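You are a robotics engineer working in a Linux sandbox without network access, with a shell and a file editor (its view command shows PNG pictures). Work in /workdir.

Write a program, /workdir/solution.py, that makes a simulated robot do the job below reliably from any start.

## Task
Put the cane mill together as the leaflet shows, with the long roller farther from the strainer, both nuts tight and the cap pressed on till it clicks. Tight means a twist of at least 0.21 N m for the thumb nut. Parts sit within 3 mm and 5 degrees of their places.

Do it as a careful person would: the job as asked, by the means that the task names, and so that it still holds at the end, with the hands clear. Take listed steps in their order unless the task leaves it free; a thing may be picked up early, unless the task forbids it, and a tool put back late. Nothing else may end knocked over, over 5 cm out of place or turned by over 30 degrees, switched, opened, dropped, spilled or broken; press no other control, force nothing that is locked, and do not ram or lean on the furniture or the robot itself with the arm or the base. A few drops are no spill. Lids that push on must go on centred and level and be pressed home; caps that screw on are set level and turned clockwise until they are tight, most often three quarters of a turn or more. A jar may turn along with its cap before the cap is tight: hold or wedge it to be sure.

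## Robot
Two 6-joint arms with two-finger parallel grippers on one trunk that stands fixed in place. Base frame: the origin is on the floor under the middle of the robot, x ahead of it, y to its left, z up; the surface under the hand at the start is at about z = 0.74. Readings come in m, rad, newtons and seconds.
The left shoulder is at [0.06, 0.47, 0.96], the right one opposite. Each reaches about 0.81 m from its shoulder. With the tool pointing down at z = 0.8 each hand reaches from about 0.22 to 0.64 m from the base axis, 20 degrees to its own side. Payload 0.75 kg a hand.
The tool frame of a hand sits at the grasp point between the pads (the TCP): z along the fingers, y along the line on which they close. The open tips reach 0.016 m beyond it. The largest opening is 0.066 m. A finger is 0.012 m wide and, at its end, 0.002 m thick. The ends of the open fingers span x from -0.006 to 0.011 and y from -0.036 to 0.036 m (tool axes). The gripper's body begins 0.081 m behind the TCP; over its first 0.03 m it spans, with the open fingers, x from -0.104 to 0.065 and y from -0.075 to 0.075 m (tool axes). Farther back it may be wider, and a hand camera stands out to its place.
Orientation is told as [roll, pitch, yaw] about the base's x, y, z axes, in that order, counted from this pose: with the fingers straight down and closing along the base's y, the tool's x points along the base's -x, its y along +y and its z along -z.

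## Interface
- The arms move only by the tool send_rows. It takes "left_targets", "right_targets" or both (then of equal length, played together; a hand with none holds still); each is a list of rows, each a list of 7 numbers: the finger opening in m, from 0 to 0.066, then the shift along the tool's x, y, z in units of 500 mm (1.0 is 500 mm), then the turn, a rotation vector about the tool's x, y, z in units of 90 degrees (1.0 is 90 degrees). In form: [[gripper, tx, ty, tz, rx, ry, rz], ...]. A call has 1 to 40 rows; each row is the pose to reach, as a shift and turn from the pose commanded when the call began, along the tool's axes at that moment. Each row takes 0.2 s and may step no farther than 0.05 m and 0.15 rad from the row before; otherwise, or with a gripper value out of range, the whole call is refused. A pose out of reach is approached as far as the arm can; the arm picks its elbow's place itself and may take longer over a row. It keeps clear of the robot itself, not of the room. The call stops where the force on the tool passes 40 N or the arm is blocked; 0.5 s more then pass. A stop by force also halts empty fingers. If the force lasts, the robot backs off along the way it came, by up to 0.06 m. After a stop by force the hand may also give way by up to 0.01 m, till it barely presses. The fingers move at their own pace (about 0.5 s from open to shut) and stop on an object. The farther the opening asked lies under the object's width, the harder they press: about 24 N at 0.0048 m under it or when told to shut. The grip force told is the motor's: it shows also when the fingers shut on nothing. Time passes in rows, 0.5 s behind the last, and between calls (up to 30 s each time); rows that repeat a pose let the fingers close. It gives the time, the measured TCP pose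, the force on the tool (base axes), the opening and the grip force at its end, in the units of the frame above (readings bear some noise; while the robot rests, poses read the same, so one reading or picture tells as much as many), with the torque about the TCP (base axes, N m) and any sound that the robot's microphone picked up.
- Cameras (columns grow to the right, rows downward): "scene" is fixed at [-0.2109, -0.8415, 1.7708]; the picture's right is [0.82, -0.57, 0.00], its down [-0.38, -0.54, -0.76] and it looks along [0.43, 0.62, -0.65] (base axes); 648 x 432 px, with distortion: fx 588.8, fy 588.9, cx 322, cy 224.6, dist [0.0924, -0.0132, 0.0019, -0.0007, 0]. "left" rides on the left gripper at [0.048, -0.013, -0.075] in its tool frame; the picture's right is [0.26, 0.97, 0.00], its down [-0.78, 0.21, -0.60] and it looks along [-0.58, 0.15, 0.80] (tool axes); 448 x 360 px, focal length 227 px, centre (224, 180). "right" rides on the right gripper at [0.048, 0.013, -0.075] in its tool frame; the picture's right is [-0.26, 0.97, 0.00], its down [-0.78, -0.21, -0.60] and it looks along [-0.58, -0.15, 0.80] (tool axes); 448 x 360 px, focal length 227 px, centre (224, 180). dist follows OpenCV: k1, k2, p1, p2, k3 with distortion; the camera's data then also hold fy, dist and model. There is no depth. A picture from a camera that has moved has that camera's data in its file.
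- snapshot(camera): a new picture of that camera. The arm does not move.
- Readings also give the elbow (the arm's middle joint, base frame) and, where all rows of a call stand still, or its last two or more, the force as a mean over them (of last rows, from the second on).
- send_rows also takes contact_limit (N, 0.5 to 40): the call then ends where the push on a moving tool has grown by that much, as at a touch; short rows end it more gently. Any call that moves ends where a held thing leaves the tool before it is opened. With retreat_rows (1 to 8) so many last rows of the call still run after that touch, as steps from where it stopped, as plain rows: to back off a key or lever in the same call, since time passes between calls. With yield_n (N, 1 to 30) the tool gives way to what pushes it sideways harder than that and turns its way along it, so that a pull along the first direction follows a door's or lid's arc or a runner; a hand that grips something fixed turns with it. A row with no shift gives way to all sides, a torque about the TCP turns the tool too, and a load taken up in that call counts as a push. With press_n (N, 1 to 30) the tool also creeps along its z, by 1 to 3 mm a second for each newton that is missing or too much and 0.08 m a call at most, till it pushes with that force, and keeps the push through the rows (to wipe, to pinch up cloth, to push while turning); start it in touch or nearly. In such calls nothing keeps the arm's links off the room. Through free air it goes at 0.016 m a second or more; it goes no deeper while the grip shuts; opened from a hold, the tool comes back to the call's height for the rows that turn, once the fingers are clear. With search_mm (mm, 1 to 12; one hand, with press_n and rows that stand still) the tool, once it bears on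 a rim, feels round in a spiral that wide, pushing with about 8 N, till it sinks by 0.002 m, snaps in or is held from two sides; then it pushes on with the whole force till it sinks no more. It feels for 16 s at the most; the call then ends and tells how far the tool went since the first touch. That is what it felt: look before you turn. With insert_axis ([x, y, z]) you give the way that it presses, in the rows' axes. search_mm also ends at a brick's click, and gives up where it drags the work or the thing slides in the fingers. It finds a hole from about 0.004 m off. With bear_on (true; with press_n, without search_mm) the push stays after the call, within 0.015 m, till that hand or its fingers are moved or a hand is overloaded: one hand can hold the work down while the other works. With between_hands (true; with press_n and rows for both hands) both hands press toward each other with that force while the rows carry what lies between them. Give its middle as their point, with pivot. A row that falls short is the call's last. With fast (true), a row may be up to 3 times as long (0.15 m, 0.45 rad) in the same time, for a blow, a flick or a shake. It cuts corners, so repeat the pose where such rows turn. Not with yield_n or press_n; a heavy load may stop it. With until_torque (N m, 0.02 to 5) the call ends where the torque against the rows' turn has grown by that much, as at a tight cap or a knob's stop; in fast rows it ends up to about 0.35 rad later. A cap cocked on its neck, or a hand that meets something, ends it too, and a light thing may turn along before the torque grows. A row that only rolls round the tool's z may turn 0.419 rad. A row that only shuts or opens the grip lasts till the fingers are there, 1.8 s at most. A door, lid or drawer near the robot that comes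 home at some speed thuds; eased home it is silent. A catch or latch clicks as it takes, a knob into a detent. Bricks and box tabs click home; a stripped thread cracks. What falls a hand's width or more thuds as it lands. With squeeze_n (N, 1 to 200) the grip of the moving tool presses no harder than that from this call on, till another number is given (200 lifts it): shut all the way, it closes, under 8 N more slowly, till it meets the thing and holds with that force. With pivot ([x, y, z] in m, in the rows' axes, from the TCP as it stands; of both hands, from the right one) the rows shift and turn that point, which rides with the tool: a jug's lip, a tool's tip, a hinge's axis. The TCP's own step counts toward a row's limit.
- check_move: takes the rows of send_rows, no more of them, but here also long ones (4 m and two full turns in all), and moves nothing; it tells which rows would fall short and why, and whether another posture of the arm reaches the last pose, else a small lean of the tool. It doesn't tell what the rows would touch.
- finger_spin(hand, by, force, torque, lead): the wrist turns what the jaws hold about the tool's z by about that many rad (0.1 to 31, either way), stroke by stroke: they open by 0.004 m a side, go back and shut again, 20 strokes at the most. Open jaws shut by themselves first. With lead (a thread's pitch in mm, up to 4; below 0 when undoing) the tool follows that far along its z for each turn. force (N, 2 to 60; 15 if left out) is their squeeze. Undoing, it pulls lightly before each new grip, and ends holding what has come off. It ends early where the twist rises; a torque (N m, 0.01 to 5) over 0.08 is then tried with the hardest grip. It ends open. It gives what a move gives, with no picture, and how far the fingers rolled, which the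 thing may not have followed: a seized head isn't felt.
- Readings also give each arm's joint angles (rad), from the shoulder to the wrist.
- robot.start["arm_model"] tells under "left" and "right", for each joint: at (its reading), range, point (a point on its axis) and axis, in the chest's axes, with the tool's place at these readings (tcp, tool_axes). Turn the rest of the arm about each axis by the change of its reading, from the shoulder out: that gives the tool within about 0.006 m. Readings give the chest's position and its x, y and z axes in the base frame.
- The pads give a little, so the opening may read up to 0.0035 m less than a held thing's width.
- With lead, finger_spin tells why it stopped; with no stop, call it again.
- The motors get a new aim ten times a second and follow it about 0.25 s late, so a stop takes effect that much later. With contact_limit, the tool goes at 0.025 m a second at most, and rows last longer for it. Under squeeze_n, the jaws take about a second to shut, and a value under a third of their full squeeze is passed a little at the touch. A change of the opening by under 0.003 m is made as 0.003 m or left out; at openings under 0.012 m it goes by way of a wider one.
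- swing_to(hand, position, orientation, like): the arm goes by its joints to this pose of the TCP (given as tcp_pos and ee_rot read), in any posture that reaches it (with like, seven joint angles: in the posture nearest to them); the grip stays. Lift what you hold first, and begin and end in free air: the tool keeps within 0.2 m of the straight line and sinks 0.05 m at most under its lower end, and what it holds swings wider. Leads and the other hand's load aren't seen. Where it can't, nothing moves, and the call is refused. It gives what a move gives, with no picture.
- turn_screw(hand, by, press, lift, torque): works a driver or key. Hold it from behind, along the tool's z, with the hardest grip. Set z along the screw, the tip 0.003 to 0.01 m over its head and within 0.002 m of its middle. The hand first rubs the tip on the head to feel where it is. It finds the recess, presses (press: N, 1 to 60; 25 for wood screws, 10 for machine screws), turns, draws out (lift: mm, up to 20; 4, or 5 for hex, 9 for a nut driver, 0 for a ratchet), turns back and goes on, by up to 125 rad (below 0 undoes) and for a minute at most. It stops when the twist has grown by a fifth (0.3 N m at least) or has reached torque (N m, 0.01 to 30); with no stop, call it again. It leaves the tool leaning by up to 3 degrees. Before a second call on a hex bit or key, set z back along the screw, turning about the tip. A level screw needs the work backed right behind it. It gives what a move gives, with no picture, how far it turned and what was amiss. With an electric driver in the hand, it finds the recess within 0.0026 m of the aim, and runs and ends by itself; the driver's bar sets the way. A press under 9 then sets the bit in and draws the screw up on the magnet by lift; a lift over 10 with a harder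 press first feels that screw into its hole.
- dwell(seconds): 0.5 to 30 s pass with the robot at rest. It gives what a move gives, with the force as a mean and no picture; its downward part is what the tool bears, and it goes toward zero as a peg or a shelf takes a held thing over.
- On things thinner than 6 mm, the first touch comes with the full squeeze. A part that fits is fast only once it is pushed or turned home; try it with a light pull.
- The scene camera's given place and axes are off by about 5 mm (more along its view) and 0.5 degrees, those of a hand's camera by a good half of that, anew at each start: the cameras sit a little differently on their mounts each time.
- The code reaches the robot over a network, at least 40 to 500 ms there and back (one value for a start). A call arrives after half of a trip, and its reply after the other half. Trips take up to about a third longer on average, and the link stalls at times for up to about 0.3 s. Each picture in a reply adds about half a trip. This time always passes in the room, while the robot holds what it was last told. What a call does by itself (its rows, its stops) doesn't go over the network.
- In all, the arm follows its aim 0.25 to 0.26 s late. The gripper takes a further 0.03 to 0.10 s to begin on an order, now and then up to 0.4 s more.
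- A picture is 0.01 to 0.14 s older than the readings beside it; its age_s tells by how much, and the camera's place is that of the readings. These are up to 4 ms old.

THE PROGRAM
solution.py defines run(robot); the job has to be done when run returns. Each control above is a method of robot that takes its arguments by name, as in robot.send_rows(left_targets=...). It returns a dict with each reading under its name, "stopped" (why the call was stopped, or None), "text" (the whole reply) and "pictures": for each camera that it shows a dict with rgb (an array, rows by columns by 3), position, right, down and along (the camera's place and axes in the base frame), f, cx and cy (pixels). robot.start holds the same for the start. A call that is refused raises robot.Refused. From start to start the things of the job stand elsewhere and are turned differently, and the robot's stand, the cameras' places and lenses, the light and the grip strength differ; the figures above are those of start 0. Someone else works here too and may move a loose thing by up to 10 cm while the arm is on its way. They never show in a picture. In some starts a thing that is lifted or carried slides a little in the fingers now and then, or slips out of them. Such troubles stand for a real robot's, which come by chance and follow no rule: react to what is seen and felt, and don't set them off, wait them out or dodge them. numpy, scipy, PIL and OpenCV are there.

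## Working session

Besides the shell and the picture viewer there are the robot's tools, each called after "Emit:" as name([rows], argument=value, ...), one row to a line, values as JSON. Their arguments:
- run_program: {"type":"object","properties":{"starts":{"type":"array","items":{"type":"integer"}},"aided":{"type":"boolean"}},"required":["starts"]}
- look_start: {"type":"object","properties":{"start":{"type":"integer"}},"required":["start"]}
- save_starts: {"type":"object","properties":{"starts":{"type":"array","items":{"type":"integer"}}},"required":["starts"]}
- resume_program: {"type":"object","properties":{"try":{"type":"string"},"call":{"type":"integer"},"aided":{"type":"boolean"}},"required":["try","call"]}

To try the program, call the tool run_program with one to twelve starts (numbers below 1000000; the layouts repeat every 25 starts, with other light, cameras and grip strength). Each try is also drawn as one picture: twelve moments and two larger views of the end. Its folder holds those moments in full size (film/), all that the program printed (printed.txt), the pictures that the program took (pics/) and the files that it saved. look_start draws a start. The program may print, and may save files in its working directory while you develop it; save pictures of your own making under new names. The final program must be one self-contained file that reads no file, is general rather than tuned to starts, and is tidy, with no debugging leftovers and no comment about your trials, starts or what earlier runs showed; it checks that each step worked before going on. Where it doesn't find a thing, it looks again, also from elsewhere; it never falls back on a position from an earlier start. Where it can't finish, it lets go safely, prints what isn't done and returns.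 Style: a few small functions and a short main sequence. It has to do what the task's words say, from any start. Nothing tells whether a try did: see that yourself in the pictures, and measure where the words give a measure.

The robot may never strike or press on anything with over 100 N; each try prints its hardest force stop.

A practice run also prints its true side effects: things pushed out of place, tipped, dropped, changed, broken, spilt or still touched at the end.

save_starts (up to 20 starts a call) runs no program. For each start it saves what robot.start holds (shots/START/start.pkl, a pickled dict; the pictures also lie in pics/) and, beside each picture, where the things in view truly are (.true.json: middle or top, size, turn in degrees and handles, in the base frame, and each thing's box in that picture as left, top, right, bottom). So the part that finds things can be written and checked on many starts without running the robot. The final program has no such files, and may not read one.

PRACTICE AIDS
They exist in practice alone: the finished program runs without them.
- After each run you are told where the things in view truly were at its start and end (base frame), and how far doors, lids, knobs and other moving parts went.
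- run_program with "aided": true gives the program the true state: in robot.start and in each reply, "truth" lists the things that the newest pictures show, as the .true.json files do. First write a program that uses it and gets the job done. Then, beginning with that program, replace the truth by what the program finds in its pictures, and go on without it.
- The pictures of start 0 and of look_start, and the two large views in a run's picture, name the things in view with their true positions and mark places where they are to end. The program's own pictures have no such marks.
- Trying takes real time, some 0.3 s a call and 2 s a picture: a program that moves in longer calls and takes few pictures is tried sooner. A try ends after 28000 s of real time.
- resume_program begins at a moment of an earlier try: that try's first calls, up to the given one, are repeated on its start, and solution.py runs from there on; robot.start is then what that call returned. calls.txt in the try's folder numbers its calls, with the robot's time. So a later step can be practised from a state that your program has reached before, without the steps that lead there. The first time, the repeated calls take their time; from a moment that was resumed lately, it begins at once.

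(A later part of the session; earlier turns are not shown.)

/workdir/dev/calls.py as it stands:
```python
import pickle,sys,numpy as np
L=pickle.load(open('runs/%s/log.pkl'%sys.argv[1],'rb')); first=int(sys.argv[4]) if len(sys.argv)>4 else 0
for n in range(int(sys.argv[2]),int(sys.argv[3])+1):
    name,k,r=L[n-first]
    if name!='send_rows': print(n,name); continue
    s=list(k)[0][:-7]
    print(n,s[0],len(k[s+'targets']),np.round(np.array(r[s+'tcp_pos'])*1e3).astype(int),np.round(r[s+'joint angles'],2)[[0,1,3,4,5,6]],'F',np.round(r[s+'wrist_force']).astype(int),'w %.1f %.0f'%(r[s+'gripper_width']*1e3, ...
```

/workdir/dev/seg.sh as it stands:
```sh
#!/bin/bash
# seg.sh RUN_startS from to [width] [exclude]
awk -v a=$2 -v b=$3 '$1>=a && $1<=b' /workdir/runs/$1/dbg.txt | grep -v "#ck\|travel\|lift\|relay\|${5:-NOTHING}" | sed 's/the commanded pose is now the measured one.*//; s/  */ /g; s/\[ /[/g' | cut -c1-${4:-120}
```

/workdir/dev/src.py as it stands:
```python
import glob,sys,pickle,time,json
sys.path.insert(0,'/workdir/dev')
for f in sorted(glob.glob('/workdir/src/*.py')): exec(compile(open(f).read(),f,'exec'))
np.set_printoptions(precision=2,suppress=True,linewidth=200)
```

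Emit:
run_program(starts=[125,127,128,130,134,136,138,141,143,144,146,149], aided=true)

```text
start 125: the program ran to its end; ended at 962 s after 356 calls; force stops 3, the hardest at 40 N; side effects: cm drive is still touched; cm base is still touched; picture: runs/044_start125/film.png
truly, at the start (base frame, m): bronze bush middle [0.279, 0.368, 0.75], turned 166.0 degrees; bronze bush middle [0.26, 0.182, 0.75], turned 149.0 degrees; bronze bush middle [0.309, 0.099, 0.75], turned -133.0 degrees; bronze bush middle [0.314, -0.17, 0.75], turned 37.0 degrees; juice strainer middle [0.602, 0.102, 0.76], turned 83.0 degrees; feed guide middle [0.264, -0.047, 0.78], turned -53.0 degrees; long roller middle [0.363, 0.448, 0.818], turned 58.0 degrees; mill gear middle [0.473, -0.22, 0.751], turned 153.0 degrees; short roller middle [0.476, 0.467, 0.804], turned -76.0 degrees; mill gear middle [0.312, -0.312, 0.751], turned -151.0 degrees; mill bridge middle [0.447, 0.295, 0.745], turned -90.0 degrees; mill crank middle [0.483, -0.418, 0.769], turned -38.0 degrees; thumb nut middle [0.35, 0.249, 0.748], turned -99.0 degrees; thumb nut middle [0.598, -0.006, 0.748], turned -80.0 degrees; shaft cap middle [0.482, -0.303, 0.748], turned 124.0 degrees; cane mill base middle [0.452, 0.0, 0.82], turned -90.0 degrees
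truly, at the end (base frame, m): bronze bush middle [0.279, 0.368, 0.75], turned 166.0 degrees; bronze bush middle [0.339, 0.096, 0.749], turned 59.0 degrees; bronze bush middle [0.314, -0.17, 0.75], turned 37.0 degrees; juice strainer middle [0.425, -0.073, 0.792], turned 59.0 degrees; feed guide middle [0.264, -0.047, 0.78], turned -53.0 degrees; long roller middle [0.371, 0.139, 0.843], turned 152.0 degrees; mill gear middle [0.473, -0.22, 0.751], turned 153.0 degrees; short roller middle [0.47, -0.028, 0.854], turned -6.0 degrees; mill gear middle [0.312, -0.312, 0.751], turned -151.0 degrees; mill bridge middle [0.447, 0.295, 0.745], turned -90.0 degrees; mill crank middle [0.483, -0.418, 0.769], turned -38.0 degrees; thumb nut middle [0.35, 0.249, 0.748], turned -99.0 degrees; thumb nut middle [0.581, -0.115, 0.748], turned -70.0 degrees; shaft cap middle [0.482, -0.303, 0.748], turned 124.0 degrees; cane mill base middle [0.452, 0.0, 0.82], turned -90.0 degrees; roller holder middle [0.53, 0.275, 0.752], turned -90.0 degrees
long roller: the long roller does not go in
long roller: stopped in row 8 (left hand): the arm was blocked; the commanded pose is now the measured one
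long roller: stopped in row 9 (left hand): the arm was blocked; the commanded pose is now the measured one
long roller: stopped in row 10 (left hand): the arm was blocked; the commanded pose is now the measured one
long roller: stopped in row 9 (left hand): the arm was blocked; the commanded pose is now the measured one
long roller: stopped in row 8 (left hand): the force on the tool passed its limit at 40 N (the readings are from after the stop); the commanded pose is now the measured one
FAILED 4 long roller
withdrawing: stopped in row 8 (left hand): the arm was blocked; the commanded pose is now the measured one
withdrawing: stopped in row 8 (left hand): the force on the tool passed its limit at 40 N (the readings are from after the stop); the commanded pose is now the measured one
withdrawing: stopped in row 8 (left hand): the force on the tool passed its limit at 40 N (the readings are from after the stop); the commanded pose is now the measured one
calls 356 real s 1492 cpu 97

start 127: the program ran to its end; ended at 2203 s after 820 calls; force stops 0; side effects: none; picture: runs/044_start127/film.png
truly, at the start (base frame, m): bronze bush middle [0.348, -0.088, 0.75], turned -27.0 degrees; bronze bush middle [0.443, 0.436, 0.75], turned -141.0 degrees; bronze bush middle [0.342, -0.367, 0.75], turned -78.0 degrees; bronze bush middle [0.289, -0.174, 0.75], turned 141.0 degrees; juice strainer middle [0.464, -0.304, 0.76], turned 133.0 degrees; feed guide middle [0.379, 0.049, 0.78], turned -107.0 degrees; long roller middle [0.48, 0.278, 0.818], turned -22.0 degrees; mill gear middle [0.665, -0.224, 0.751], turned -86.0 degrees; short roller middle [0.637, -0.048, 0.804], turned 104.0 degrees; mill gear middle [0.582, -0.244, 0.751], turned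 -179.0 degrees; mill bridge middle [0.434, 0.277, 0.745], turned 94.0 degrees; mill crank middle [0.533, -0.46, 0.769], turned -22.0 degrees; thumb nut middle [0.354, 0.155, 0.748], turned 42.0 degrees; thumb nut middle [0.35, -0.248, 0.748], turned 105.0 degrees; shaft cap middle [0.532, -0.175, 0.748], turned 171.0 degrees; cane mill base middle [0.502, 0.0, 0.82], turned -90.0 degrees
truly, at the end (base frame, m): bronze bush middle [0.52, 0.027, 0.885], turned 50.0 degrees; bronze bush middle [0.52, -0.027, 0.885], turned 172.0 degrees; juice strainer middle [0.474, -0.073, 0.792], turned -103.0 degrees; feed guide middle [0.47, 0.0, 0.824], turned -90.0 degrees; long roller middle [0.52, 0.027, 0.868], turned -129.0 degrees; mill gear middle [0.52, 0.026, 0.907], turned -38.0 degrees; short roller middle [0.52, -0.027, 0.854], turned 114.0 degrees; mill gear middle [0.52, -0.027, 0.907], turned -155.0 degrees; mill bridge middle [0.52, 0.0, 0.881], turned 90.0 degrees; mill crank middle [0.553, 0.068, 0.945], turned 51.0 degrees; thumb nut middle [0.52, 0.092, 0.895], turned -48.0 degrees; thumb nut middle [0.52, -0.092, 0.895], turned -165.0 degrees; shaft cap middle [0.52, 0.027, 0.944], turned 123.0 degrees
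ALL DONE
calls 820 real s 3303 cpu 102

start 128: the program ran to its end; ended at 1231 s after 419 calls; force stops 0; side effects: cm drive on the floor; picture: runs/044_start128/film.png
truly, at the start (base frame, m): bronze bush middle [0.309, -0.106, 0.75], turned -4.0 degrees; bronze bush middle [0.313, 0.203, 0.75], turned 179.0 degrees; bronze bush middle [0.454, -0.206, 0.75], turned 18.0 degrees; bronze bush middle [0.366, -0.332, 0.75], turned 105.0 degrees; juice strainer middle [0.632, -0.037, 0.76], turned -81.0 degrees; feed guide middle [0.334, 0.021, 0.78], turned 117.0 degrees; long roller middle [0.688, 0.222, 0.818], turned -78.0 degrees; mill gear middle [0.636, -0.383, 0.751], turned 107.0 degrees; short roller middle [0.404, 0.386, 0.804], turned 83.0 degrees; mill gear middle [0.331, -0.202, 0.751], turned 69.0 degrees; mill bridge middle [0.393, 0.194, 0.745], turned -95.0 degrees; mill crank middle [0.53, -0.297, 0.769], turned 90.0 degrees; thumb nut middle [0.3, 0.346, 0.748], turned -176.0 degrees; thumb nut middle [0.314, -0.296, 0.748], turned -171.0 degrees; roller holder middle [0.58, 0.225, 0.752], turned -90.0 degrees; cane mill base middle [0.502, -0.05, 0.82], turned -90.0 degrees
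truly, at the end (base frame, m): bronze bush middle [0.52, -0.023, 0.797], turned -125.0 degrees; bronze bush middle [0.313, 0.203, 0.75], turned 179.0 degrees; bronze bush middle [0.454, -0.206, 0.75], turned 18.0 degrees; juice strainer middle [0.475, -0.122, 0.792], turned 170.0 degrees; feed guide middle [0.334, 0.021, 0.78], turned 117.0 degrees; mill gear middle [0.636, -0.383, 0.751], turned 107.0 degrees; short roller middle [0.52, -0.077, 0.854], turned -59.0 degrees; mill gear middle [0.331, -0.202, 0.751], turned 69.0 degrees; mill bridge middle [0.393, 0.194, 0.745], turned -95.0 degrees; mill crank middle [0.53, -0.297, 0.769], turned 90.0 degrees; thumb nut middle [0.3, 0.346, 0.748], turned -176.0 degrees; thumb nut middle [0.314, -0.296, 0.748], turned -171.0 degrees; shaft cap middle [0.584, -0.481, 0.748], turned -50.0 degrees
long roller: stopped in row 12 (left hand): the arm was blocked; the commanded pose is now the measured one
long roller: stopped in row 12 (left hand): the arm was blocked; the commanded pose is now the measured one
long roller: stopped in row 35 (left hand): the held thing left the tool; the commanded pose is now the measured one
long roller: the long roller is nowhere to be seen
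long roller: the long roller is nowhere to be seen
long roller: the long roller is nowhere to be seen
FAILED 4 long roller
calls 419 real s 1182 cpu 126

start 130: the program ran to its end; ended at 2182 s after 874 calls; force stops 0; side effects: none; picture: runs/044_start130/film.png
truly, at the start (base frame, m): bronze bush middle [0.34, 0.107, 0.75], turned 4.0 degrees; bronze bush middle [0.216, 0.072, 0.75], turned -9.0 degrees; bronze bush middle [0.538, -0.034, 0.75], turned -114.0 degrees; bronze bush middle [0.316, -0.298, 0.75], turned -29.0 degrees; juice strainer middle [0.287, -0.382, 0.76], turned -39.0 degrees; feed guide middle [0.266, -0.033, 0.78], turned 71.0 degrees; long roller middle [0.287, 0.209, 0.818], turned 89.0 degrees; mill gear middle [0.503, -0.477, 0.751], turned -84.0 degrees; short roller middle [0.493, 0.216, 0.764], turned -108.0 degrees; mill gear middle [0.557, -0.213, 0.751], turned -97.0 degrees; mill bridge middle [0.403, 0.202, 0.745], turned -92.0 degrees; mill crank middle [0.498, -0.367, 0.769], turned 21.0 degrees; thumb nut middle [0.332, 0.334, 0.748], turned -75.0 degrees; thumb nut middle [0.305, -0.453, 0.748], turned 142.0 degrees; shaft cap middle [0.236, -0.206, 0.748], turned 159.0 degrees; cane mill base middle [0.402, -0.1, 0.82], turned -90.0 degrees
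truly, at the end (base frame, m): bronze bush middle [0.42, -0.072, 0.886], turned -7.0 degrees; bronze bush middle [0.419, -0.127, 0.888], turned -97.0 degrees; juice strainer middle [0.374, -0.171, 0.792], turned 46.0 degrees; feed guide middle [0.371, -0.1, 0.824], turned -90.0 degrees; long roller middle [0.42, -0.072, 0.868], turned -47.0 degrees; mill gear middle [0.42, -0.072, 0.907], turned 43.0 degrees; short roller middle [0.419, -0.127, 0.854], turned 33.0 degrees; mill gear middle [0.419, -0.127, 0.909], turned -57.0 degrees; mill bridge middle [0.42, -0.099, 0.881], turned -90.0 degrees; mill crank middle [0.456, -0.112, 0.945], turned -47.0 degrees; thumb nut middle [0.42, -0.008, 0.895], turned -48.0 degrees; thumb nut middle [0.42, -0.192, 0.895], turned -118.0 degrees; shaft cap middle [0.42, -0.072, 0.944], turned 27.0 degrees
bush: the bush is not where it was
ALL DONE
calls 874 real s 3005 cpu 98

start 134: the program ran to its end; ended at 2446 s after 852 calls; force stops 0; side effects: none; picture: runs/044_start134/film.png
truly, at the start (base frame, m): bronze bush middle [0.251, 0.287, 0.75], turned -157.0 degrees; bronze bush middle [0.363, 0.253, 0.75], turned 88.0 degrees; bronze bush middle [0.283, -0.088, 0.75], turned -92.0 degrees; bronze bush middle [0.299, 0.016, 0.75], turned 135.0 degrees; juice strainer middle [0.311, -0.319, 0.76], turned -23.0 degrees; feed guide middle [0.313, 0.148, 0.78], turned -61.0 degrees; long roller middle [0.628, 0.144, 0.818], turned 67.0 degrees; mill gear middle [0.555, -0.16, 0.751], turned -50.0 degrees; short roller middle [0.312, 0.479, 0.804], turned -101.0 degrees; mill gear middle [0.601, -0.285, 0.751], turned -81.0 degrees; mill bridge middle [0.453, 0.323, 0.745], turned -91.0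 degrees; mill crank middle [0.361, -0.162, 0.769], turned 155.0 degrees; thumb nut middle [0.385, 0.365, 0.748], turned -106.0 degrees; thumb nut middle [0.512, -0.306, 0.748], turned -163.0 degrees; shaft cap middle [0.403, -0.261, 0.748], turned 91.0 degrees; cane mill base middle [0.452, 0.05, 0.82], turned -90.0 degrees
truly, at the end (base frame, m): bronze bush middle [0.469, 0.077, 0.886], turned -178.0 degrees; juice strainer middle [0.424, -0.022, 0.792], turned 66.0 degrees; feed guide middle [0.421, 0.05, 0.824], turned -89.0 degrees; long roller middle [0.469, 0.077, 0.868], turned -27.0 degrees; mill gear middle [0.47, 0.023, 0.907], turned -46.0 degrees; short roller middle [0.469, 0.023, 0.854], turned -45.0 degrees; mill gear middle [0.469, 0.077, 0.907], turned -118.0 degrees; mill bridge middle [0.47, 0.05, 0.881], turned 90.0 degrees; mill crank middle [0.446, 0.029, 0.945], turned -116.0 degrees; thumb nut middle [0.47, 0.142, 0.895], turned -168.0 degrees; shaft cap middle [0.469, 0.077, 0.944], turned -135.0 degrees; roller holder middle [0.53, 0.325, 0.752], turned -90.0 degrees
long roller: stopped in row 5 (left hand): the arm was blocked; the commanded pose is now the measured one
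ALL DONE
calls 852 real s 3340 cpu 88

start 136: the program ran to its end; ended at 2762 s after 997 calls; force stops 0; side effects: none; picture: runs/044_start136/film.png
truly, at the start (base frame, m): bronze bush middle [0.315, 0.272, 0.75], turned 30.0 degrees; bronze bush middle [0.387, 0.196, 0.75], turned -56.0 degrees; bronze bush middle [0.342, 0.113, 0.75], turned -145.0 degrees; bronze bush middle [0.364, -0.328, 0.75], turned 94.0 degrees; juice strainer middle [0.497, 0.104, 0.76], turned 175.0 degrees; feed guide middle [0.34, -0.121, 0.78], turned 106.0 degrees; long roller middle [0.546, 0.042, 0.787], turned 166.0 degrees; mill gear middle [0.647, -0.217, 0.751], turned 63.0 degrees; short roller middle [0.664, -0.038, 0.804], turned -11.0 degrees; mill gear middle [0.492, -0.346, 0.751], turned -4.0 degrees; mill bridge middle [0.492, 0.311, 0.745], turned -85.0 degrees; mill crank middle [0.444, -0.433, 0.769], turned -175.0 degrees; thumb nut middle [0.415, 0.31, 0.748], turned 85.0 degrees; thumb nut middle [0.342, -0.449, 0.748], turned 98.0 degrees; shaft cap middle [0.299, -0.354, 0.748], turned 110.0 degrees; cane mill base middle [0.502, -0.1, 0.82], turned -90.0 degrees
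truly, at the end (base frame, m): juice strainer middle [0.475, -0.172, 0.792], turned 71.0 degrees; feed guide middle [0.471, -0.1, 0.824], turned -90.0 degrees; long roller middle [0.519, -0.073, 0.868], turned 154.0 degrees; mill gear middle [0.519, -0.128, 0.907], turned 72.0 degrees; short roller middle [0.519, -0.128, 0.854], turned -16.0 degrees; mill gear middle [0.519, -0.073, 0.907], turned -117.0 degrees; mill bridge middle [0.519, -0.101, 0.881], turned -90.0 degrees; mill crank middle [0.496, -0.122, 0.945], turned -115.0 degrees; thumb nut middle [0.52, -0.192, 0.895], turned -130.0 degrees; thumb nut middle [0.52, -0.008, 0.895], turned 141.0 degrees; shaft cap middle [0.519, -0.073, 0.944], turned -113.0 degrees
bush: the bush is not where it was
short roller: stopped in row 7 (right hand): the arm was blocked; the commanded pose is now the measured one
long roller: the long roller cannot be set in as it is held
long roller: a pose is out of reach
ALL DONE
calls 997 real s 3638 cpu 179

start 138: the program ran to its end; ended at 2411 s after 915 calls; force stops 1, the hardest at 44 N; side effects: none; picture: runs/044_start138/film.png
truly, at the start (base frame, m): bronze bush middle [0.237, 0.193, 0.75], turned 46.0 degrees; bronze bush middle [0.589, 0.075, 0.75], turned 92.0 degrees; bronze bush middle [0.41, 0.105, 0.75], turned -16.0 degrees; bronze bush middle [0.469, -0.537, 0.75], turned 16.0 degrees; juice strainer middle [0.355, -0.396, 0.76], turned 123.0 degrees; feed guide middle [0.611, -0.006, 0.78], turned -150.0 degrees; long roller middle [0.318, 0.289, 0.818], turned 62.0 degrees; mill gear middle [0.567, -0.247, 0.751], turned -64.0 degrees; short roller middle [0.454, 0.29, 0.804], turned 71.0 degrees; mill gear middle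 [0.376, -0.256, 0.751], turned -17.0 degrees; mill bridge middle [0.419, 0.254, 0.745], turned -82.0 degrees; mill crank middle [0.49, -0.419, 0.769], turned 27.0 degrees; thumb nut middle [0.316, 0.377, 0.748], turned -7.0 degrees; thumb nut middle [0.29, -0.413, 0.748], turned 115.0 degrees; shaft cap middle [0.325, -0.012, 0.748], turned -6.0 degrees; cane mill base middle [0.452, -0.05, 0.82], turned -90.0 degrees
truly, at the end (base frame, m): bronze bush middle [0.469, -0.077, 0.886], turned 14.0 degrees; juice strainer middle [0.423, -0.122, 0.792], turned -178.0 degrees; feed guide middle [0.421, -0.05, 0.824], turned -89.0 degrees; long roller middle [0.469, -0.023, 0.868], turned 155.0 degrees; mill gear middle [0.469, -0.023, 0.907], turned -25.0 degrees; short roller middle [0.469, -0.077, 0.854], turned 163.0 degrees; mill gear middle [0.47, -0.077, 0.907], turned -107.0 degrees; mill bridge middle [0.469, -0.05, 0.881], turned -90.0 degrees; mill crank middle [0.447, -0.072, 0.945], turned -115.0 degrees; thumb nut middle [0.47, -0.142, 0.895], turned -68.0 degrees; thumb nut middle [0.47, 0.042, 0.895], turned 87.0 degrees; shaft cap middle [0.469, -0.023, 0.944], turned -17.0 degrees
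nut: the fingers missed the nut
nut: the nut is not in its seat
nut: the nut is not where it was
ALL DONE
calls 915 real s 3418 cpu 151

start 141: the program ran to its end; ended at 2140 s after 842 calls; force stops 0; side effects: none; picture: runs/044_start141/film.png
truly, at the start (base frame, m): bronze bush middle [0.273, 0.077, 0.75], turned -9.0 degrees; bronze bush middle [0.283, 0.363, 0.75], turned -113.0 degrees; bronze bush middle [0.248, 0.023, 0.75], turned -74.0 degrees; bronze bush middle [0.566, 0.15, 0.75], turned -172.0 degrees; juice strainer middle [0.562, 0.287, 0.76], turned -109.0 degrees; feed guide middle [0.21, 0.211, 0.78], turned -91.0 degrees; long roller middle [0.654, 0.345, 0.818], turned -62.0 degrees; mill gear middle [0.558, -0.017, 0.751], turned 57.0 degrees; short roller middle [0.647, 0.505, 0.804], turned -40.0 degrees; mill gear middle [0.308, -0.226, 0.751], turned -19.0 degrees; mill bridge middle [0.372, 0.464, 0.745], turned -103.0 degrees; mill crank middle [0.413, -0.035, 0.769], turned 148.0 degrees; thumb nut middle [0.226, 0.378, 0.748], turned -107.0 degrees; thumb nut middle [0.534, -0.19, 0.748], turned 135.0 degrees; shaft cap middle [0.245, -0.091, 0.748], turned 75.0 degrees; roller holder middle [0.48, 0.475, 0.752], turned -90.0 degrees
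truly, at the end (base frame, m): juice strainer middle [0.373, 0.129, 0.792], turned -129.0 degrees; feed guide middle [0.371, 0.201, 0.824], turned -90.0 degrees; long roller middle [0.421, 0.227, 0.868], turned 175.0 degrees; mill gear middle [0.42, 0.227, 0.907], turned -6.0 degrees; short roller middle [0.42, 0.173, 0.854], turned 171.0 degrees; mill gear middle [0.42, 0.172, 0.907], turned -99.0 degrees; mill bridge middle [0.42, 0.2, 0.881], turned -90.0 degrees; mill crank middle [0.367, 0.232, 0.945], turned 175.0 degrees; thumb nut middle [0.42, 0.108, 0.895], turned 14.0 degrees; thumb nut middle [0.42, 0.292, 0.895], turned 150.0 degrees; shaft cap middle [0.421, 0.227, 0.944], turned 113.0 degrees; roller holder middle [0.48, 0.475, 0.752], turned -90.0 degrees; cane mill base middle [0.402, 0.2, 0.82], turned -90.0 degrees
nut: stopped in row 6 (left hand): the held thing left the tool; the commanded pose is now the measured one
nut: the nut is upside down
ALL DONE
calls 842 real s 2876 cpu 130

start 143: the program ran to its end; ended at 1157 s after 275 calls; force stops 0; side effects: none; picture: runs/044_start143/film.png
truly, at the start (base frame, m): bronze bush middle [0.335, 0.042, 0.75], turned -138.0 degrees; bronze bush middle [0.29, 0.152, 0.75], turned 3.0 degrees; bronze bush middle [0.333, -0.249, 0.75], turned -143.0 degrees; bronze bush middle [0.266, -0.143, 0.75], turned 54.0 degrees; juice strainer middle [0.614, -0.025, 0.76], turned -110.0 degrees; feed guide middle [0.586, -0.179, 0.78], turned 55.0 degrees; long roller middle [0.535, 0.393, 0.764], turned 6.0 degrees; mill gear middle [0.547, -0.334, 0.751], turned 91.0 degrees; short roller middle [0.593, 0.035, 0.764], turned -172.0 degrees; mill gear middle [0.422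, -0.314, 0.751], turned -162.0 degrees; mill bridge middle [0.398, 0.277, 0.745], turned -78.0 degrees; mill crank middle [0.35, -0.473, 0.769], turned 122.0 degrees; thumb nut middle [0.271, -0.021, 0.748], turned 49.0 degrees; thumb nut middle [0.329, -0.124, 0.748], turned -108.0 degrees; shaft cap middle [0.46, -0.518, 0.748], turned 55.0 degrees; cane mill base middle [0.452, -0.1, 0.82], turned -90.0 degrees
truly, at the end (base frame, m): bronze bush middle [0.469, -0.128, 0.797], turned 95.0 degrees; bronze bush middle [0.29, 0.152, 0.75], turned 3.0 degrees; bronze bush middle [0.47, -0.073, 0.797], turned 147.0 degrees; bronze bush middle [0.266, -0.143, 0.75], turned 54.0 degrees; juice strainer middle [0.425, -0.172, 0.792], turned -105.0 degrees; feed guide middle [0.586, -0.179, 0.78], turned 55.0 degrees; long roller middle [0.535, 0.393, 0.764], turned 6.0 degrees; mill gear middle [0.547, -0.334, 0.751], turned 91.0 degrees; short roller middle [0.589, 0.042, 0.764], turned -177.0 degrees; mill gear middle [0.422, -0.314, 0.751], turned -162.0 degrees; mill bridge middle [0.398, 0.277, 0.745], turned -78.0 degrees; mill crank middle [0.35, -0.473, 0.769], turned 122.0 degrees; thumb nut middle [0.271, -0.021, 0.748], turned 49.0 degrees; thumb nut middle [0.329, -0.124, 0.748], turned -108.0 degrees; shaft cap middle [0.46, -0.518, 0.748], turned 55.0 degrees
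FAILED 3 short roller
calls 275 real s 1542 cpu 573

start 144: the program ran to its end; ended at 2868 s after 1029 calls; force stops 0; side effects: none; picture: runs/044_start144/film.png
truly, at the start (base frame, m): bronze bush middle [0.359, 0.262, 0.75], turned 82.0 degrees; bronze bush middle [0.396, 0.337, 0.75], turned 129.0 degrees; bronze bush middle [0.533, -0.463, 0.75], turned -27.0 degrees; bronze bush middle [0.36, -0.289, 0.75], turned 138.0 degrees; juice strainer middle [0.394, -0.033, 0.76], turned -154.0 degrees; feed guide middle [0.417, 0.2, 0.78], turned 95.0 degrees; long roller middle [0.493, 0.247, 0.818], turned -138.0 degrees; mill gear middle [0.682, -0.334, 0.751], turned 50.0 degrees; short roller middle [0.682, 0.091, 0.804], turned -53.0 degrees; mill gear middle [0.449, -0.297, 0.751], turned -138.0 degrees; mill bridge middle [0.53, 0.25, 0.745], turned -93.0 degrees; mill crank middle [0.582, -0.184, 0.769], turned -24.0 degrees; thumb nut middle [0.51, 0.4, 0.748], turned -107.0 degrees; thumb nut middle [0.481, -0.196, 0.748], turned 4.0 degrees; shaft cap middle [0.393, -0.158, 0.748], turned 172.0 degrees; cane mill base middle [0.552, 0.0, 0.82], turned -90.0 degrees
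truly, at the end (base frame, m): bronze bush middle [0.552, -0.04, 0.885], turned 4.0 degrees; juice strainer middle [0.499, -0.077, 0.792], turned -146.0 degrees; feed guide middle [0.507, -0.005, 0.824], turned -97.0 degrees; long roller middle [0.559, 0.014, 0.868], turned 109.0 degrees; mill gear middle [0.551, -0.039, 0.907], turned 38.0 degrees; short roller middle [0.552, -0.039, 0.854], turned -143.0 degrees; mill gear middle [0.559, 0.014, 0.907], turned 110.0 degrees; mill bridge middle [0.555, -0.013, 0.881], turned -98.0 degrees; mill crank middle [0.577, -0.037, 0.945], turned -70.0 degrees; thumb nut middle [0.569, 0.079, 0.895], turned -28.0 degrees; thumb nut middle [0.542, -0.103, 0.895], turned -89.0 degrees; shaft cap middle [0.559, 0.014, 0.944], turned -45.0 degrees
gear: the gear does not go down
ALL DONE
calls 1029 real s 4370 cpu 139

start 146: the program ran to its end; ended at 1791 s after 569 calls; force stops 0; side effects: none; picture: runs/044_start146/film.png
truly, at the start (base frame, m): bronze bush middle [0.482, 0.169, 0.75], turned 112.0 degrees; bronze bush middle [0.319, 0.222, 0.75], turned 69.0 degrees; bronze bush middle [0.33, -0.452, 0.75], turned -26.0 degrees; bronze bush middle [0.322, -0.119, 0.75], turned 73.0 degrees; juice strainer middle [0.364, -0.013, 0.76], turned 124.0 degrees; feed guide middle [0.367, 0.143, 0.78], turned 66.0 degrees; long roller middle [0.511, 0.283, 0.764], turned -109.0 degrees; mill gear middle [0.444, -0.348, 0.751], turned 6.0 degrees; short roller middle [0.399, 0.251, 0.804], turned 104.0 degrees; mill gear middle [0.345, -0.35, 0.751], turned -53.0 degrees; mill bridge middle [0.57, 0.403, 0.745], turned -130.0 degrees; mill crank middle [0.592, -0.246, 0.769], turned -171.0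 degrees; thumb nut middle [0.391, 0.351, 0.748], turned 163.0 degrees; thumb nut middle [0.517, -0.339, 0.748], turned 169.0 degrees; shaft cap middle [0.453, -0.243, 0.748], turned 62.0 degrees; cane mill base middle [0.502, -0.05, 0.82], turned -90.0 degrees
truly, at the end (base frame, m): bronze bush middle [0.482, 0.169, 0.75], turned 112.0 degrees; bronze bush middle [0.319, 0.222, 0.75], turned 69.0 degrees; bronze bush middle [0.52, -0.023, 0.797], turned -80.0 degrees; juice strainer middle [0.474, -0.121, 0.792], turned 112.0 degrees; feed guide middle [0.367, 0.143, 0.78], turned 66.0 degrees; long roller middle [0.511, 0.283, 0.764], turned -109.0 degrees; mill gear middle [0.444, -0.348, 0.751], turned 6.0 degrees; short roller middle [0.506, -0.072, 0.86], turned 33.0 degrees; mill gear middle [0.345, -0.35, 0.751], turned -53.0 degrees; mill bridge middle [0.57, 0.403, 0.745], turned -130.0 degrees; thumb nut middle [0.391, 0.351, 0.748], turned 163.0 degrees; thumb nut middle [0.517, -0.339, 0.748], turned 169.0 degrees; shaft cap middle [0.453, -0.243, 0.748], turned 62.0 degrees
short roller: the short roller is not in its seat
short roller: the short roller is nowhere to be seen
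short roller: the short roller is nowhere to be seen
short roller: the short roller is nowhere to be seen
short roller: the short roller is nowhere to be seen
short roller: the short roller is nowhere to be seen
FAILED 3 short roller
calls 569 real s 1578 cpu 178

start 149: the program ran to its end; ended at 2754 s after 987 calls; force stops 0; side effects: none; picture: runs/044_start149/film.png
truly, at the start (base frame, m): bronze bush middle [0.469, 0.152, 0.75], turned 174.0 degrees; bronze bush middle [0.439, 0.244, 0.75], turned 104.0 degrees; bronze bush middle [0.467, -0.397, 0.75], turned -139.0 degrees; bronze bush middle [0.338, -0.34, 0.75], turned 21.0 degrees; juice strainer middle [0.647, -0.1, 0.76], turned 149.0 degrees; feed guide middle [0.45, 0.366, 0.78], turned -89.0 degrees; long roller middle [0.546, 0.103, 0.783], turned -77.0 degrees; mill gear middle [0.578, -0.363, 0.751], turned 10.0 degrees; short roller middle [0.317, 0.271, 0.804], turned 56.0 degrees; mill gear middle [0.342, -0.438, 0.751], turned -159.0 degrees; mill bridge middle [0.682, 0.119, 0.745], turned -108.0 degrees; mill crank middle [0.486, -0.274, 0.769], turned 115.0 degrees; thumb nut middle [0.367, -0.01, 0.748], turned 110.0 degrees; thumb nut middle [0.342, -0.128, 0.748], turned -35.0 degrees; shaft cap middle [0.673, -0.386, 0.748], turned -159.0 degrees; cane mill base middle [0.502, -0.05, 0.82], turned -90.0 degrees
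truly, at the end (base frame, m): bronze bush middle [0.52, -0.077, 0.885], turned 170.0 degrees; bronze bush middle [0.52, -0.023, 0.886], turned -171.0 degrees; juice strainer middle [0.475, -0.122, 0.792], turned 56.0 degrees; feed guide middle [0.471, -0.05, 0.824], turned -89.0 degrees; long roller middle [0.521, -0.023, 0.868], turned 170.0 degrees; mill gear middle [0.52, -0.078, 0.907], turned 25.0 degrees; short roller middle [0.52, -0.077, 0.854], turned -66.0 degrees; mill gear middle [0.521, -0.023, 0.907], turned -10.0 degrees; mill bridge middle [0.521, -0.05, 0.881], turned 89.0 degrees; mill crank middle [0.511, -0.075, 0.947], turned -100.0 degrees; thumb nut middle [0.521, 0.042, 0.895], turned -32.0 degrees; shaft cap middle [0.521, -0.023, 0.944], turned -116.0 degrees; roller holder middle [0.544, 0.277, 0.752], turned -87.0 degrees
ALL DONE
calls 987 real s 3899 cpu 214
```

```bash
cd /workdir
n=$(grep -n "===== long roller" runs/044_start125/dbg.txt | head -1 | cut -d: -f2 | cut -d' ' -f1); sh dev/seg.sh 044_start125 $n 345 170 | head -70
```

```text
214 placed [-0.3 0.8 0.1 -7.1 -4.8 -11.1] f 0.63 0.69
214 TRUTH [0.47, -0.027, 0.854] -4.0 0 [0.79, 0.918]
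214 ===== long roller left seat score 1.09 w 15.6 from [369.6 444.3 740.7] tilts [20, 20] t 513.5
218 see [0.2 -0.6 0.1 2.7 -0.6 -514.6] f 0.75
220 see [-0.1 -0. 0.1 -2.7 3.8 9.7] f 0.67
222 grasp err [0.7 0.2 -0.6 3.7 5.1 -27.5]
222 TRUTH [0.363, 0.448, 0.818] 58.0 0 [0.74, 0.895]
225 hand [0. -0.8 -0.1 -6.3 -5.2 -43.3] f 0.70 w 15.5
225 slid 0.5
225 goal merit 1.20
229 mill [-0.1 -1.3 -0.7] f 0.54 ERR [-6.1 4.6 99.3 1.2 3.2 -4.8]
232 mill [1.5 -1.5 -1.7] f 0.63 ERR [1.9 -1.6 30.3 -2.5 4.5 17.9]
236 centre [[-1.1, -1.4, 20.1], [0.9, 1.5, 18.3], [0.3, 1.2, 17.9], [-1.9, -1.5, 18.0]] [-4.8 6.6 0.7]
236 TRUTH [0.469, 0.024, 0.884] 132.0 0 [0.806, 0.962]
239 sink 13.5 [[0.9, -6.3, 17.5], [0.7, -5.8, 17.4], [0.7, -4.9, 17.2]] [-21.6 -6.2 4.6]
241 hand [2. 0.1 -1.1 0.1 23.4 3.6] f 0.64 w 15.5
241 mill [1.8 -2.9 -2.1] f 0.63 ERR [0.3 5.4 17.1 28.7 9.2 2.7]
243 centre [[1.3, 0.4, 19.6], [-0.3, -0.3, 19.9]] [8.5 4.8 -14.3]
243 TRUTH [0.471, 0.022, 0.886] 131.0 1 [0.808, 0.964]
246 sink 13.5 [[1.5, -1.5, 18.0], [3.9, -2.9, 17.9], [4.6, -2.8, 17.9]] [1.3 -5.5 -22. ]
248 hand [-2.1 0.6 0.9 -14.2 -26.6 -19.4] f 0.63 w 15.5
248 mill [1.5 -2.8 -2.1] f 0.64 ERR [2.8 -1. 17.4 -5.9 -6.3 -3.3]
252 centre [[-0.9, 0.8, 17.4], [-0.1, 0.2, 17.5], [1.5, -1.0, 17.8], [-0.0, 1.5, 18.1]] [4.6 5.2 19. ]
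252 TRUTH [0.471, 0.024, 0.884] 133.0 1 [0.806, 0.962]
255 sink 13.5 [[2.5, -3.2, 17.8], [5.5, -4.8, 17.9], [6.0, -4.5, 17.9]] [-14.6 -12.2 7. ]
257 hand [-3.1 0.4 0.9 -13. -36.7 -23.6] f 0.60 w 15.5
257 mill [1.2 -3.3 -2.5] f 0.58 ERR [0.6 1.8 17.5 -26.7 -19.4 -3.9]
261 centre [[-4.3, 2.8, 17.9], [-2.6, 0.8, 17.9], [-1.4, -0.5, 18.1], [-0.8, -0.2, 18.1]] [0.7 -2. 21.2]
261 TRUTH [0.471, 0.021, 0.884] 132.0 1 [0.806, 0.962]
264 sink 13.5 [[0.5, -1.2, 18.1], [3.0, -2.3, 17.9], [3.0, -1.9, 17.8]] [-2.9 -12. 2.8]
266 mill [1. -3.2 -2.7] f 0.61 ERR [1.1 -0.6 17.7 -2.7 -2.8 -5.3]
268 centre [[-1.3, 0.4, 18.1], [0.3, -1.7, 18.0]] [-3.5 3.1 -10.9]
268 TRUTH [0.473, 0.02, 0.884] 130.0 1 [0.806, 0.962]
271 sink 13.5 [[2.0, -3.0, 18.3], [2.5, -4.9, 18.0], [3.0, -5.1, 17.8]] [-12.2 -6.3 -21.6]
273 hand [-2.5 -0.2 0.5 1.6 -29.2 -0.8] f 0.64 w 15.5
273 mill [1.2 -3.2 -2.9] f 0.60 ERR [0.6 -0.1 17.7 -11.7 2.2 -22.7]
275 centre [[-0.5, 1.6, 18.1], [-0.3, 1.5, 18.1]] [2.5 -1.9 5.9]
275 TRUTH [0.472, 0.022, 0.884] 132.0 1 [0.805, 0.962]
278 sink 13.5 [[1.1, -0.5, 17.9], [2.2, -2.6, 17.8], [2.1, -1.7, 17.7]] [-8.3 -10.5 7.9]
280 mill [1. -2.9 -2.9] f 0.60 ERR [0.3 -0.4 17.7 -10.6 -2.5 3.4]
282 centre [[-1.9, 1.1, 18.2], [-1.7, -0.4, 18.0]] [-0.5 8.1 -29.4]
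282 TRUTH [0.471, 0.021, 0.884] 129.0 1 [0.806, 0.962]
285 sink 13.5 [[0.3, -3.3, 18.2], [0.4, -5.5, 17.8], [0.7, -4.9, 17.7]] [-13.1 -2.9 -43. ]
287 mill [1.2 -3. -3. ] f 0.60 ERR [-0.1 -1.2 17.7 -3. 15.2 -3.9]
290 centre [[-0.3, -0.4, 18.1], [0.2, -0.3, 18.1], [2.0, 1.2, 18.1]] [9.9 0.2 11.7]
290 TRUTH [0.474, 0.022, 0.884] 131.0 1 [0.806, 0.962]
293 sink 13.5 [[5.4, 0.9, 18.2], [6.8, -1.0, 18.1], [7.9, -0.2, 18.0]] [-2. -14. 7.7]
295 hand [-3.5 0.3 0.4 -6.2 -39.7 -6.8] f 0.60 w 15.5
295 mill [1.2 -3.1 -2.9] f 0.61 ERR [2.3 3. 17.9 -9.8 -4. -20. ]
299 centre [[1.7, 1.8, 18.2], [-5.2, 1.2, 18.1], [-4.3, -0.8, 18.3], [-3.9, -1.5, 18.2]] [-2.2 2.1 -13.8]
299 TRUTH [0.468, 0.02, 0.884] 129.0 2 [0.805, 0.962]
302 sink 13.5 [[-2.6, -3.9, 18.4], [-2.4, -4.6, 18.3], [-1.8, -4.4, 18.4]] [-6.5 -3. -2.2]
304 mill [1.3 -3.3 -2.9] f 0.59 ERR [-2.9 -1.7 18.5 10.5 8.6 29.2]
308 centre [[-1.4, -2.4, 18.7], [2.9, -3.3, 18.9], [2.8, -2.5, 18.4], [2.3, 0.5, 18.7]] [6.9 -3.3 22.6]
308 TRUTH [0.475, 0.021, 0.884] 131.0 1 [0.806, 0.962]
311 sink 13.5 [[3.7, -3.1, 18.5], [4.7, -3.4, 18.8], [6.3, -2.1, 18.2]] [-13.2 -10.3 15. ]
313 wide 0.46 -> 0.67
313 hand [-10.8 1.4 0.9 -12.8 -125.7 29.2] f 0.67 w 15.5
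313 mill [1.2 -3.4 -3. ] f 0.57 ERR [6.6 -3. 19.3 -99.5 -39.8 -57.9]
317 centre [[2.9, 6.5, 18.4], [0.2, 4.2, 18.2], [0.2, 3.9, 18.2], [0.1, 3.4, 18.1]] [-54. -46.6 55.1]
317 TRUTH [0.47, 0.027, 0.883] 137.0 7 [0.803, 0.964]
320 sink 13.5 [[0.6, 1.8, 18.3], [0.7, 0.1, 18.7], [-1.0, -0.8, 18.5]] [-68.4 -37.6 52.2]
322 mill [1.7 -3. -3. ] f 0.50 ERR [-0.7 -2.8 17.9 -58. -37.4 55.9]
326 centre [[-1.0, -3.1, 18.4], [-0.9, -3.2, 18.4], [-0.5, -3.1, 18.5], [-0.3, -3.4, 18.5]] [-52.8 -53.9 54.3]
326 TRUTH [0.468, 0.022, 0.884] 136.0 4 [0.805, 0.963]
329 sink 13.5 [[0.4, -4.4, 18.5], [0.9, -6.2, 18.5], [0.9, -6.7, 18.9]] [-61. -62.7 56.4]
331 wide 0.52 -> 0.58
331 hand [-5.5 -0.1 -0.3 0.6 -61.4 5.9] f 0.58 w 15.5
331 mill [1.5 -3. -3.1] f 0.48 ERR [-0.2 -3.8 18.7 -99.1 -55.1 32.3]
335 centre [[-1.4, 1.2, 18.3], [-1.3, 1.6, 18.3], [-1.1, 1.6, 18.2], [-0.8, 1.6, 18.2]] [-76.3 -64.9 7.1]
```

```bash
cd /workdir && n=$(grep -n "===== long roller" runs/044_start128/dbg.txt | head -1 | cut -d: -f2 | cut -d' ' -f1); awk -v a=$n '$1>=a && $1<=300' runs/044_start128/dbg.txt | grep -v "#ck" | cut -c1-150 | head -50
```

```text
205  placed [ -1.    1.   -0.2  -1.   -3.8 -65.3] f 0.77 0.66
205   TRUTH [0.52, -0.077, 0.854] -59.0 0 [0.79, 0.918]
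205 ===== long roller left seat score 1.01 w 15.6 from [683.1 229.1 737.3] tilts [47, 47] t 560.2
205  travel risk 1.6 12 3
208  see [-3.7 -0.   2.8 -0.8 -1.9 69.8] f 0.68
210  see [ 2.2 -0.2 -1.6 -4.   4.5 -2.6] f 0.74
211  grasp err [ -1.5  -0.1  -0.7   1.8 -10.7  -4.4]
211   TRUTH [0.688, 0.222, 0.818] -78.0 0 [0.74, 0.895]
212  lift moment 12.6
214  slid 0.6
214  goal merit 0.75
214  travel risk 1.1 16 5
216 STOPPED stopped in row 12 (left hand): the arm was blocked; the commanded pose is now the measured one ['stopped in row 12 (left hand): the arm wa
216 SETBACK stopped in row 12 (left hand): the arm was blocked; the commanded pose is now the measured one
216  goal merit 1.04
216  travel risk 3.2 7 5
218 STOPPED stopped in row 12 (left hand): the arm was blocked; the commanded pose is now the measured one ['stopped in row 12 (left hand): the arm wa
218 SETBACK stopped in row 12 (left hand): the arm was blocked; the commanded pose is now the measured one
218  goal merit 0.53
218  travel risk 2166.8 45 5
219 HEARD ['heard: thud, thud', 'stopped in row 35 (left hand): the held thing left the tool; the commanded pose is now the measured one']
219 STOPPED stopped in row 35 (left hand): the held thing left the tool; the commanded pose is now the measured one ['heard: thud, thud', 'stopped in 
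219 SETBACK stopped in row 35 (left hand): the held thing left the tool; the commanded pose is now the measured one
234  recheck mill [-0.1 -1.1  0.  -0.7 -0.4  2.5] f 0.70 531
234  found long roller False f 0.17 [ 304.  -195.2  746.6] 0
234  found long roller False f 0.17 [ 304.  -195.2  746.6] 0
234  found long roller True f 0.18 [ 276.8 -162.1  765.3] 87
234  found long roller True f 0.18 [ 276.8 -162.1  765.3] 87
237 STOPPED the arm fell short ["left hand out of reach, approached as far as the arm can: row 33 (row 33: the arm would meet the robot's body; short 
248  recheck mill [-0.4 -1.3  0.3 -1.4 -0.1  2.2] f 0.66 836
248  found long roller False f 0.12 [ 277.3 -196.5  743.6] 1
248  found long roller False f 0.12 [ 277.3 -196.5  743.6] 1
248  found long roller True f 0.16 [ 273.6 -357.5  766.1] 97
248  found long roller True f 0.16 [ 273.6 -357.5  766.1] 97
293  found long roller False f 0.23 [ 654.3 -378.3  756.4] 0
293  found long roller False f 0.23 [ 654.3 -378.3  756.4] 0
293  found long roller True f 0.23 [ 654.3 -378.3  756.4] 0
293  found long roller True f 0.23 [ 654.3 -378.3  756.4] 0
293 SETBACK the long roller is nowhere to be seen
```

```bash
cd /workdir && python dev/calls.py 044_start125 226 243; python dev/calls.py 044_start125 338 356;  sh dev/seg.sh 044_start125 100 190 140 | grep "=====\|placed\|TRUTH\|lean" | head -30; python dev/show.py 044_start125 214,232,241
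```

```text
226 l 40 [ 440   64 1082] [ 0.77  0.59  0.66  0.14  1.61 -0.58] F [ -9   9 -12] w 15.5 33 
227 l 3 [ 440   64 1082] [ 0.77  0.59  0.66  0.14  1.61 -0.58] F [ -8   8 -10] w 15.5 32 
228 l 9 [466  34 987] [ 0.77  0.74  0.72  0.15  1.42 -0.61] F [-1  1 -5] w 15.5 33 
229 snapshot
230 l 7 [473  30 976] [ 0.77  0.76  0.7   0.15  1.4  -0.59] F [-5  5 -8] w 15.5 32 
231 l 24 [474  28 917] [ 0.77  0.77  0.9   0.16  1.2  -0.63] F [ 2  0 -3] w 15.5 34 
232 snapshot
233 l 6 [471  27 906] [ 0.77  0.77  0.94  0.17  1.16 -0.66] F [-1  1 -5] w 15.5 33 
234 l 4 [472  29 905] [ 0.77  0.77  0.94  0.16  1.16 -0.66] F [ 2 -2 -4] w 15.5 33 
235 l 4 [472  29 904] [ 0.77  0.77  0.94  0.16  1.16 -0.66] F [-1  1 -6] w 15.5 34 
236 l 4 [471  27 904] [ 0.77  0.77  0.94  0.17  1.16 -0.66] F [ 1 -1 -4] w 15.5 34 
237 l 6 [472  24 904] [ 0.77  0.76  0.96  0.18  1.13 -0.66] F [ 4 -5  8] w 15.5 33 
238 l 35 [472  24 904] [ 0.77  0.76  0.96  0.18  1.13 -0.66] F [ 3 -3  6] w 15.5 33 
239 l 35 [472  26 903] [ 0.77  0.76  0.96  0.18  1.13 -0.66] F [ 2 -2  5] w 15.5 33 
240 l 6 [472  30 903] [ 0.77  0.77  0.94  0.16  1.16 -0.65] F [-6  6 -7] w 15.5 33 
241 snapshot
242 l 5 [473  26 905] [ 0.77  0.77  0.94  0.17  1.15 -0.67] F [-6  6 -7] w 15.5 33 
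243 l 4 [472  25 906] [ 0.77  0.77  0.93  0.18  1.16 -0.68] F [-3  3 -6] w 15.5 33 
338 l 35 [471  30 902] [ 0.83  1.    0.47 -0.02  1.58 -0.53] F [-8  6 16] w 15.5 33 
339 l 7 [471  31 902] [ 0.82  1.    0.46 -0.01  1.59 -0.53] F [-8  6 13] w 15.5 33 
340 snapshot
341 l 8 [469  31 902] [ 0.83  1.01  0.46 -0.03  1.59 -0.64] F [-4  6 13] w 15.7 33 
342 l 8 [469  31 902] [ 0.83  1.01  0.46 -0.04  1.6  -0.62] F [-4  7 13] w 15.7 33 
343 l 8 [468  31 902] [ 0.84  1.01  0.46 -0.04  1.6  -0.6 ] F [-3  7 14] w 15.7 33 
344 l 8 [468  30 902] [ 0.83  1.    0.47 -0.04  1.58 -0.6 ] F [ 7 -3 20] w 15.5 33 
345 l 8 [468  29 902] [ 0.83  1.01  0.46 -0.03  1.59 -0.6 ] F [ 2  4 20] w 15.5 32 
346 l 35 [468  30 902] [ 0.83  1.    0.47 -0.03  1.59 -0.6 ] F [-2  7 16] w 15.5 33 
347 l 35 [468  30 902] [ 0.83  1.    0.47 -0.03  1.59 -0.6 ] F [ 1  4 21] w 15.7 33 
348 l 11 [466  33 889] [ 0.84  1.05  0.42 -0.04  1.63 -0.61] F [2 4 0] w 15.7 32 
349 l 40 [443  52 892] [ 0.84  1.05  0.41 -0.04  1.79 -0.61] F [ 0 -5  9] w 15.7 33 row 8 (left hand): the arm was blocked; the comma
350 l 40 [428  77 895] [ 0.83  1.05  0.42 -0.05  1.92 -0.61] F [ 7 -6  7] w 15.5 34 row 9 (left hand): the arm was blocked; the comma
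351 l 40 [410 100 913] [ 0.83  1.07  0.36 -0.06  2.12 -0.62] F [-3  4 -5] w 15.5 33 row 10 (left hand): the arm was blocked; the comm
352 l 40 [402 108 900] [ 0.83  1.07  0.42 -0.06  2.14 -0.62] F [ 3 -4 -5] w 15.5 33 row 9 (left hand): the arm was blocked; the comma
353 l 40 [395 117 894] [ 0.83  1.07  0.46 -0.06  2.16 -0.63] F [ 3 -3 -5] w 15.5 32 row 8 (left hand): the force on the tool passed i
354 l 40 [391 121 880] [ 0.84  1.09  0.48 -0.07  2.17 -0.63] F [ 1 -1 -5] w 15.5 32 row 8 (left hand): the arm was blocked; the comma
355 l 40 [388 125 870] [ 0.84  1.1   0.52 -0.07  2.16 -0.63] F [ 2 -1 -4] w 15.5 33 row 8 (left hand): the force on the tool passed i
356 l 40 [385 131 868] [ 0.84  1.09  0.55 -0.08  2.17 -0.63] F [-3  4 -5] w 15.5 33 row 8 (left hand): the force on the tool passed i
102 TRUTH [0.309, 0.099, 0.75] -133.0 0 [0.74, 0.759]
114 TRUTH [0.47, 0.028, 0.811] -147.0 0 [0.801, 0.82]
121 placed [-0.2 -0.4 5.7 -9. 5.1 -8. ] f 0.77 0.71
121 TRUTH [0.47, 0.027, 0.803] -147.0 1 [0.793, 0.812]
126 lean 13 [-1.99, -2.73, 17.33] 
127 leant [2.2 0.1 0.9] [-2.6 0.2 -6.4]
130 placed [-0.3 -0.5 -0.2 5. 1.7 22.5] f 0.77 0.70
130 TRUTH [0.47, 0.027, 0.797] -147.0 0 [0.787, 0.806]
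130 ===== bush left seat score 1.52 w 31.5 from [264.1 178.6 741.3] tilts [28, 28] t 234.7
138 TRUTH [0.26, 0.182, 0.75] 149.0 0 [0.74, 0.759]
148 TRUTH [0.472, -0.028, 0.811] -83.0 0 [0.801, 0.82]
155 placed [-0.5 0.3 8.4 12. 10.2 9.6] f 0.76 0.62
155 TRUTH [0.47, -0.028, 0.804] -83.0 0 [0.795, 0.814]
160 lean 13 [-3.07, 4.42, 17.2] 
161 leant [0.1 0.2 -0.5] [-3.1 -0.1 -8.6]
164 placed [-0.5 0.3 0.3 -0.2 0.1 3.2] f 0.78 0.61
164 TRUTH [0.47, -0.027, 0.797] -83.0 0 [0.787, 0.806]
164 ===== strainer left seat score 1.52 w 12.0 from [606.2 95.8 739.3] tilts [28, 28] t 406.7
171 TRUTH [0.602, 0.102, 0.76] 83.0 0 [0.74, 0.78]
180 TRUTH [0.424, -0.073, 0.807] 59.0 1 [0.787, 0.827]
186 placed [-0.2 -0. 1.5 7.2 15.1 1.1] f 0.67 0.69
186 TRUTH [0.425, -0.073, 0.792] 59.0 0 [0.772, 0.812]
186 ===== short roller left seat score 1.50 w 47.5 from [482.8 461.9 740.2] tilts [28, 28] t 449.5
044_start125 214 mill base f 0.63
044_start125 214 placed short roller f 0.69
044_start125 232 hand long roller f 0.69
044_start125 232 mill base f 0.63
044_start125 241 hand long roller f 0.64
044_start125 241 mill base f 0.63
```

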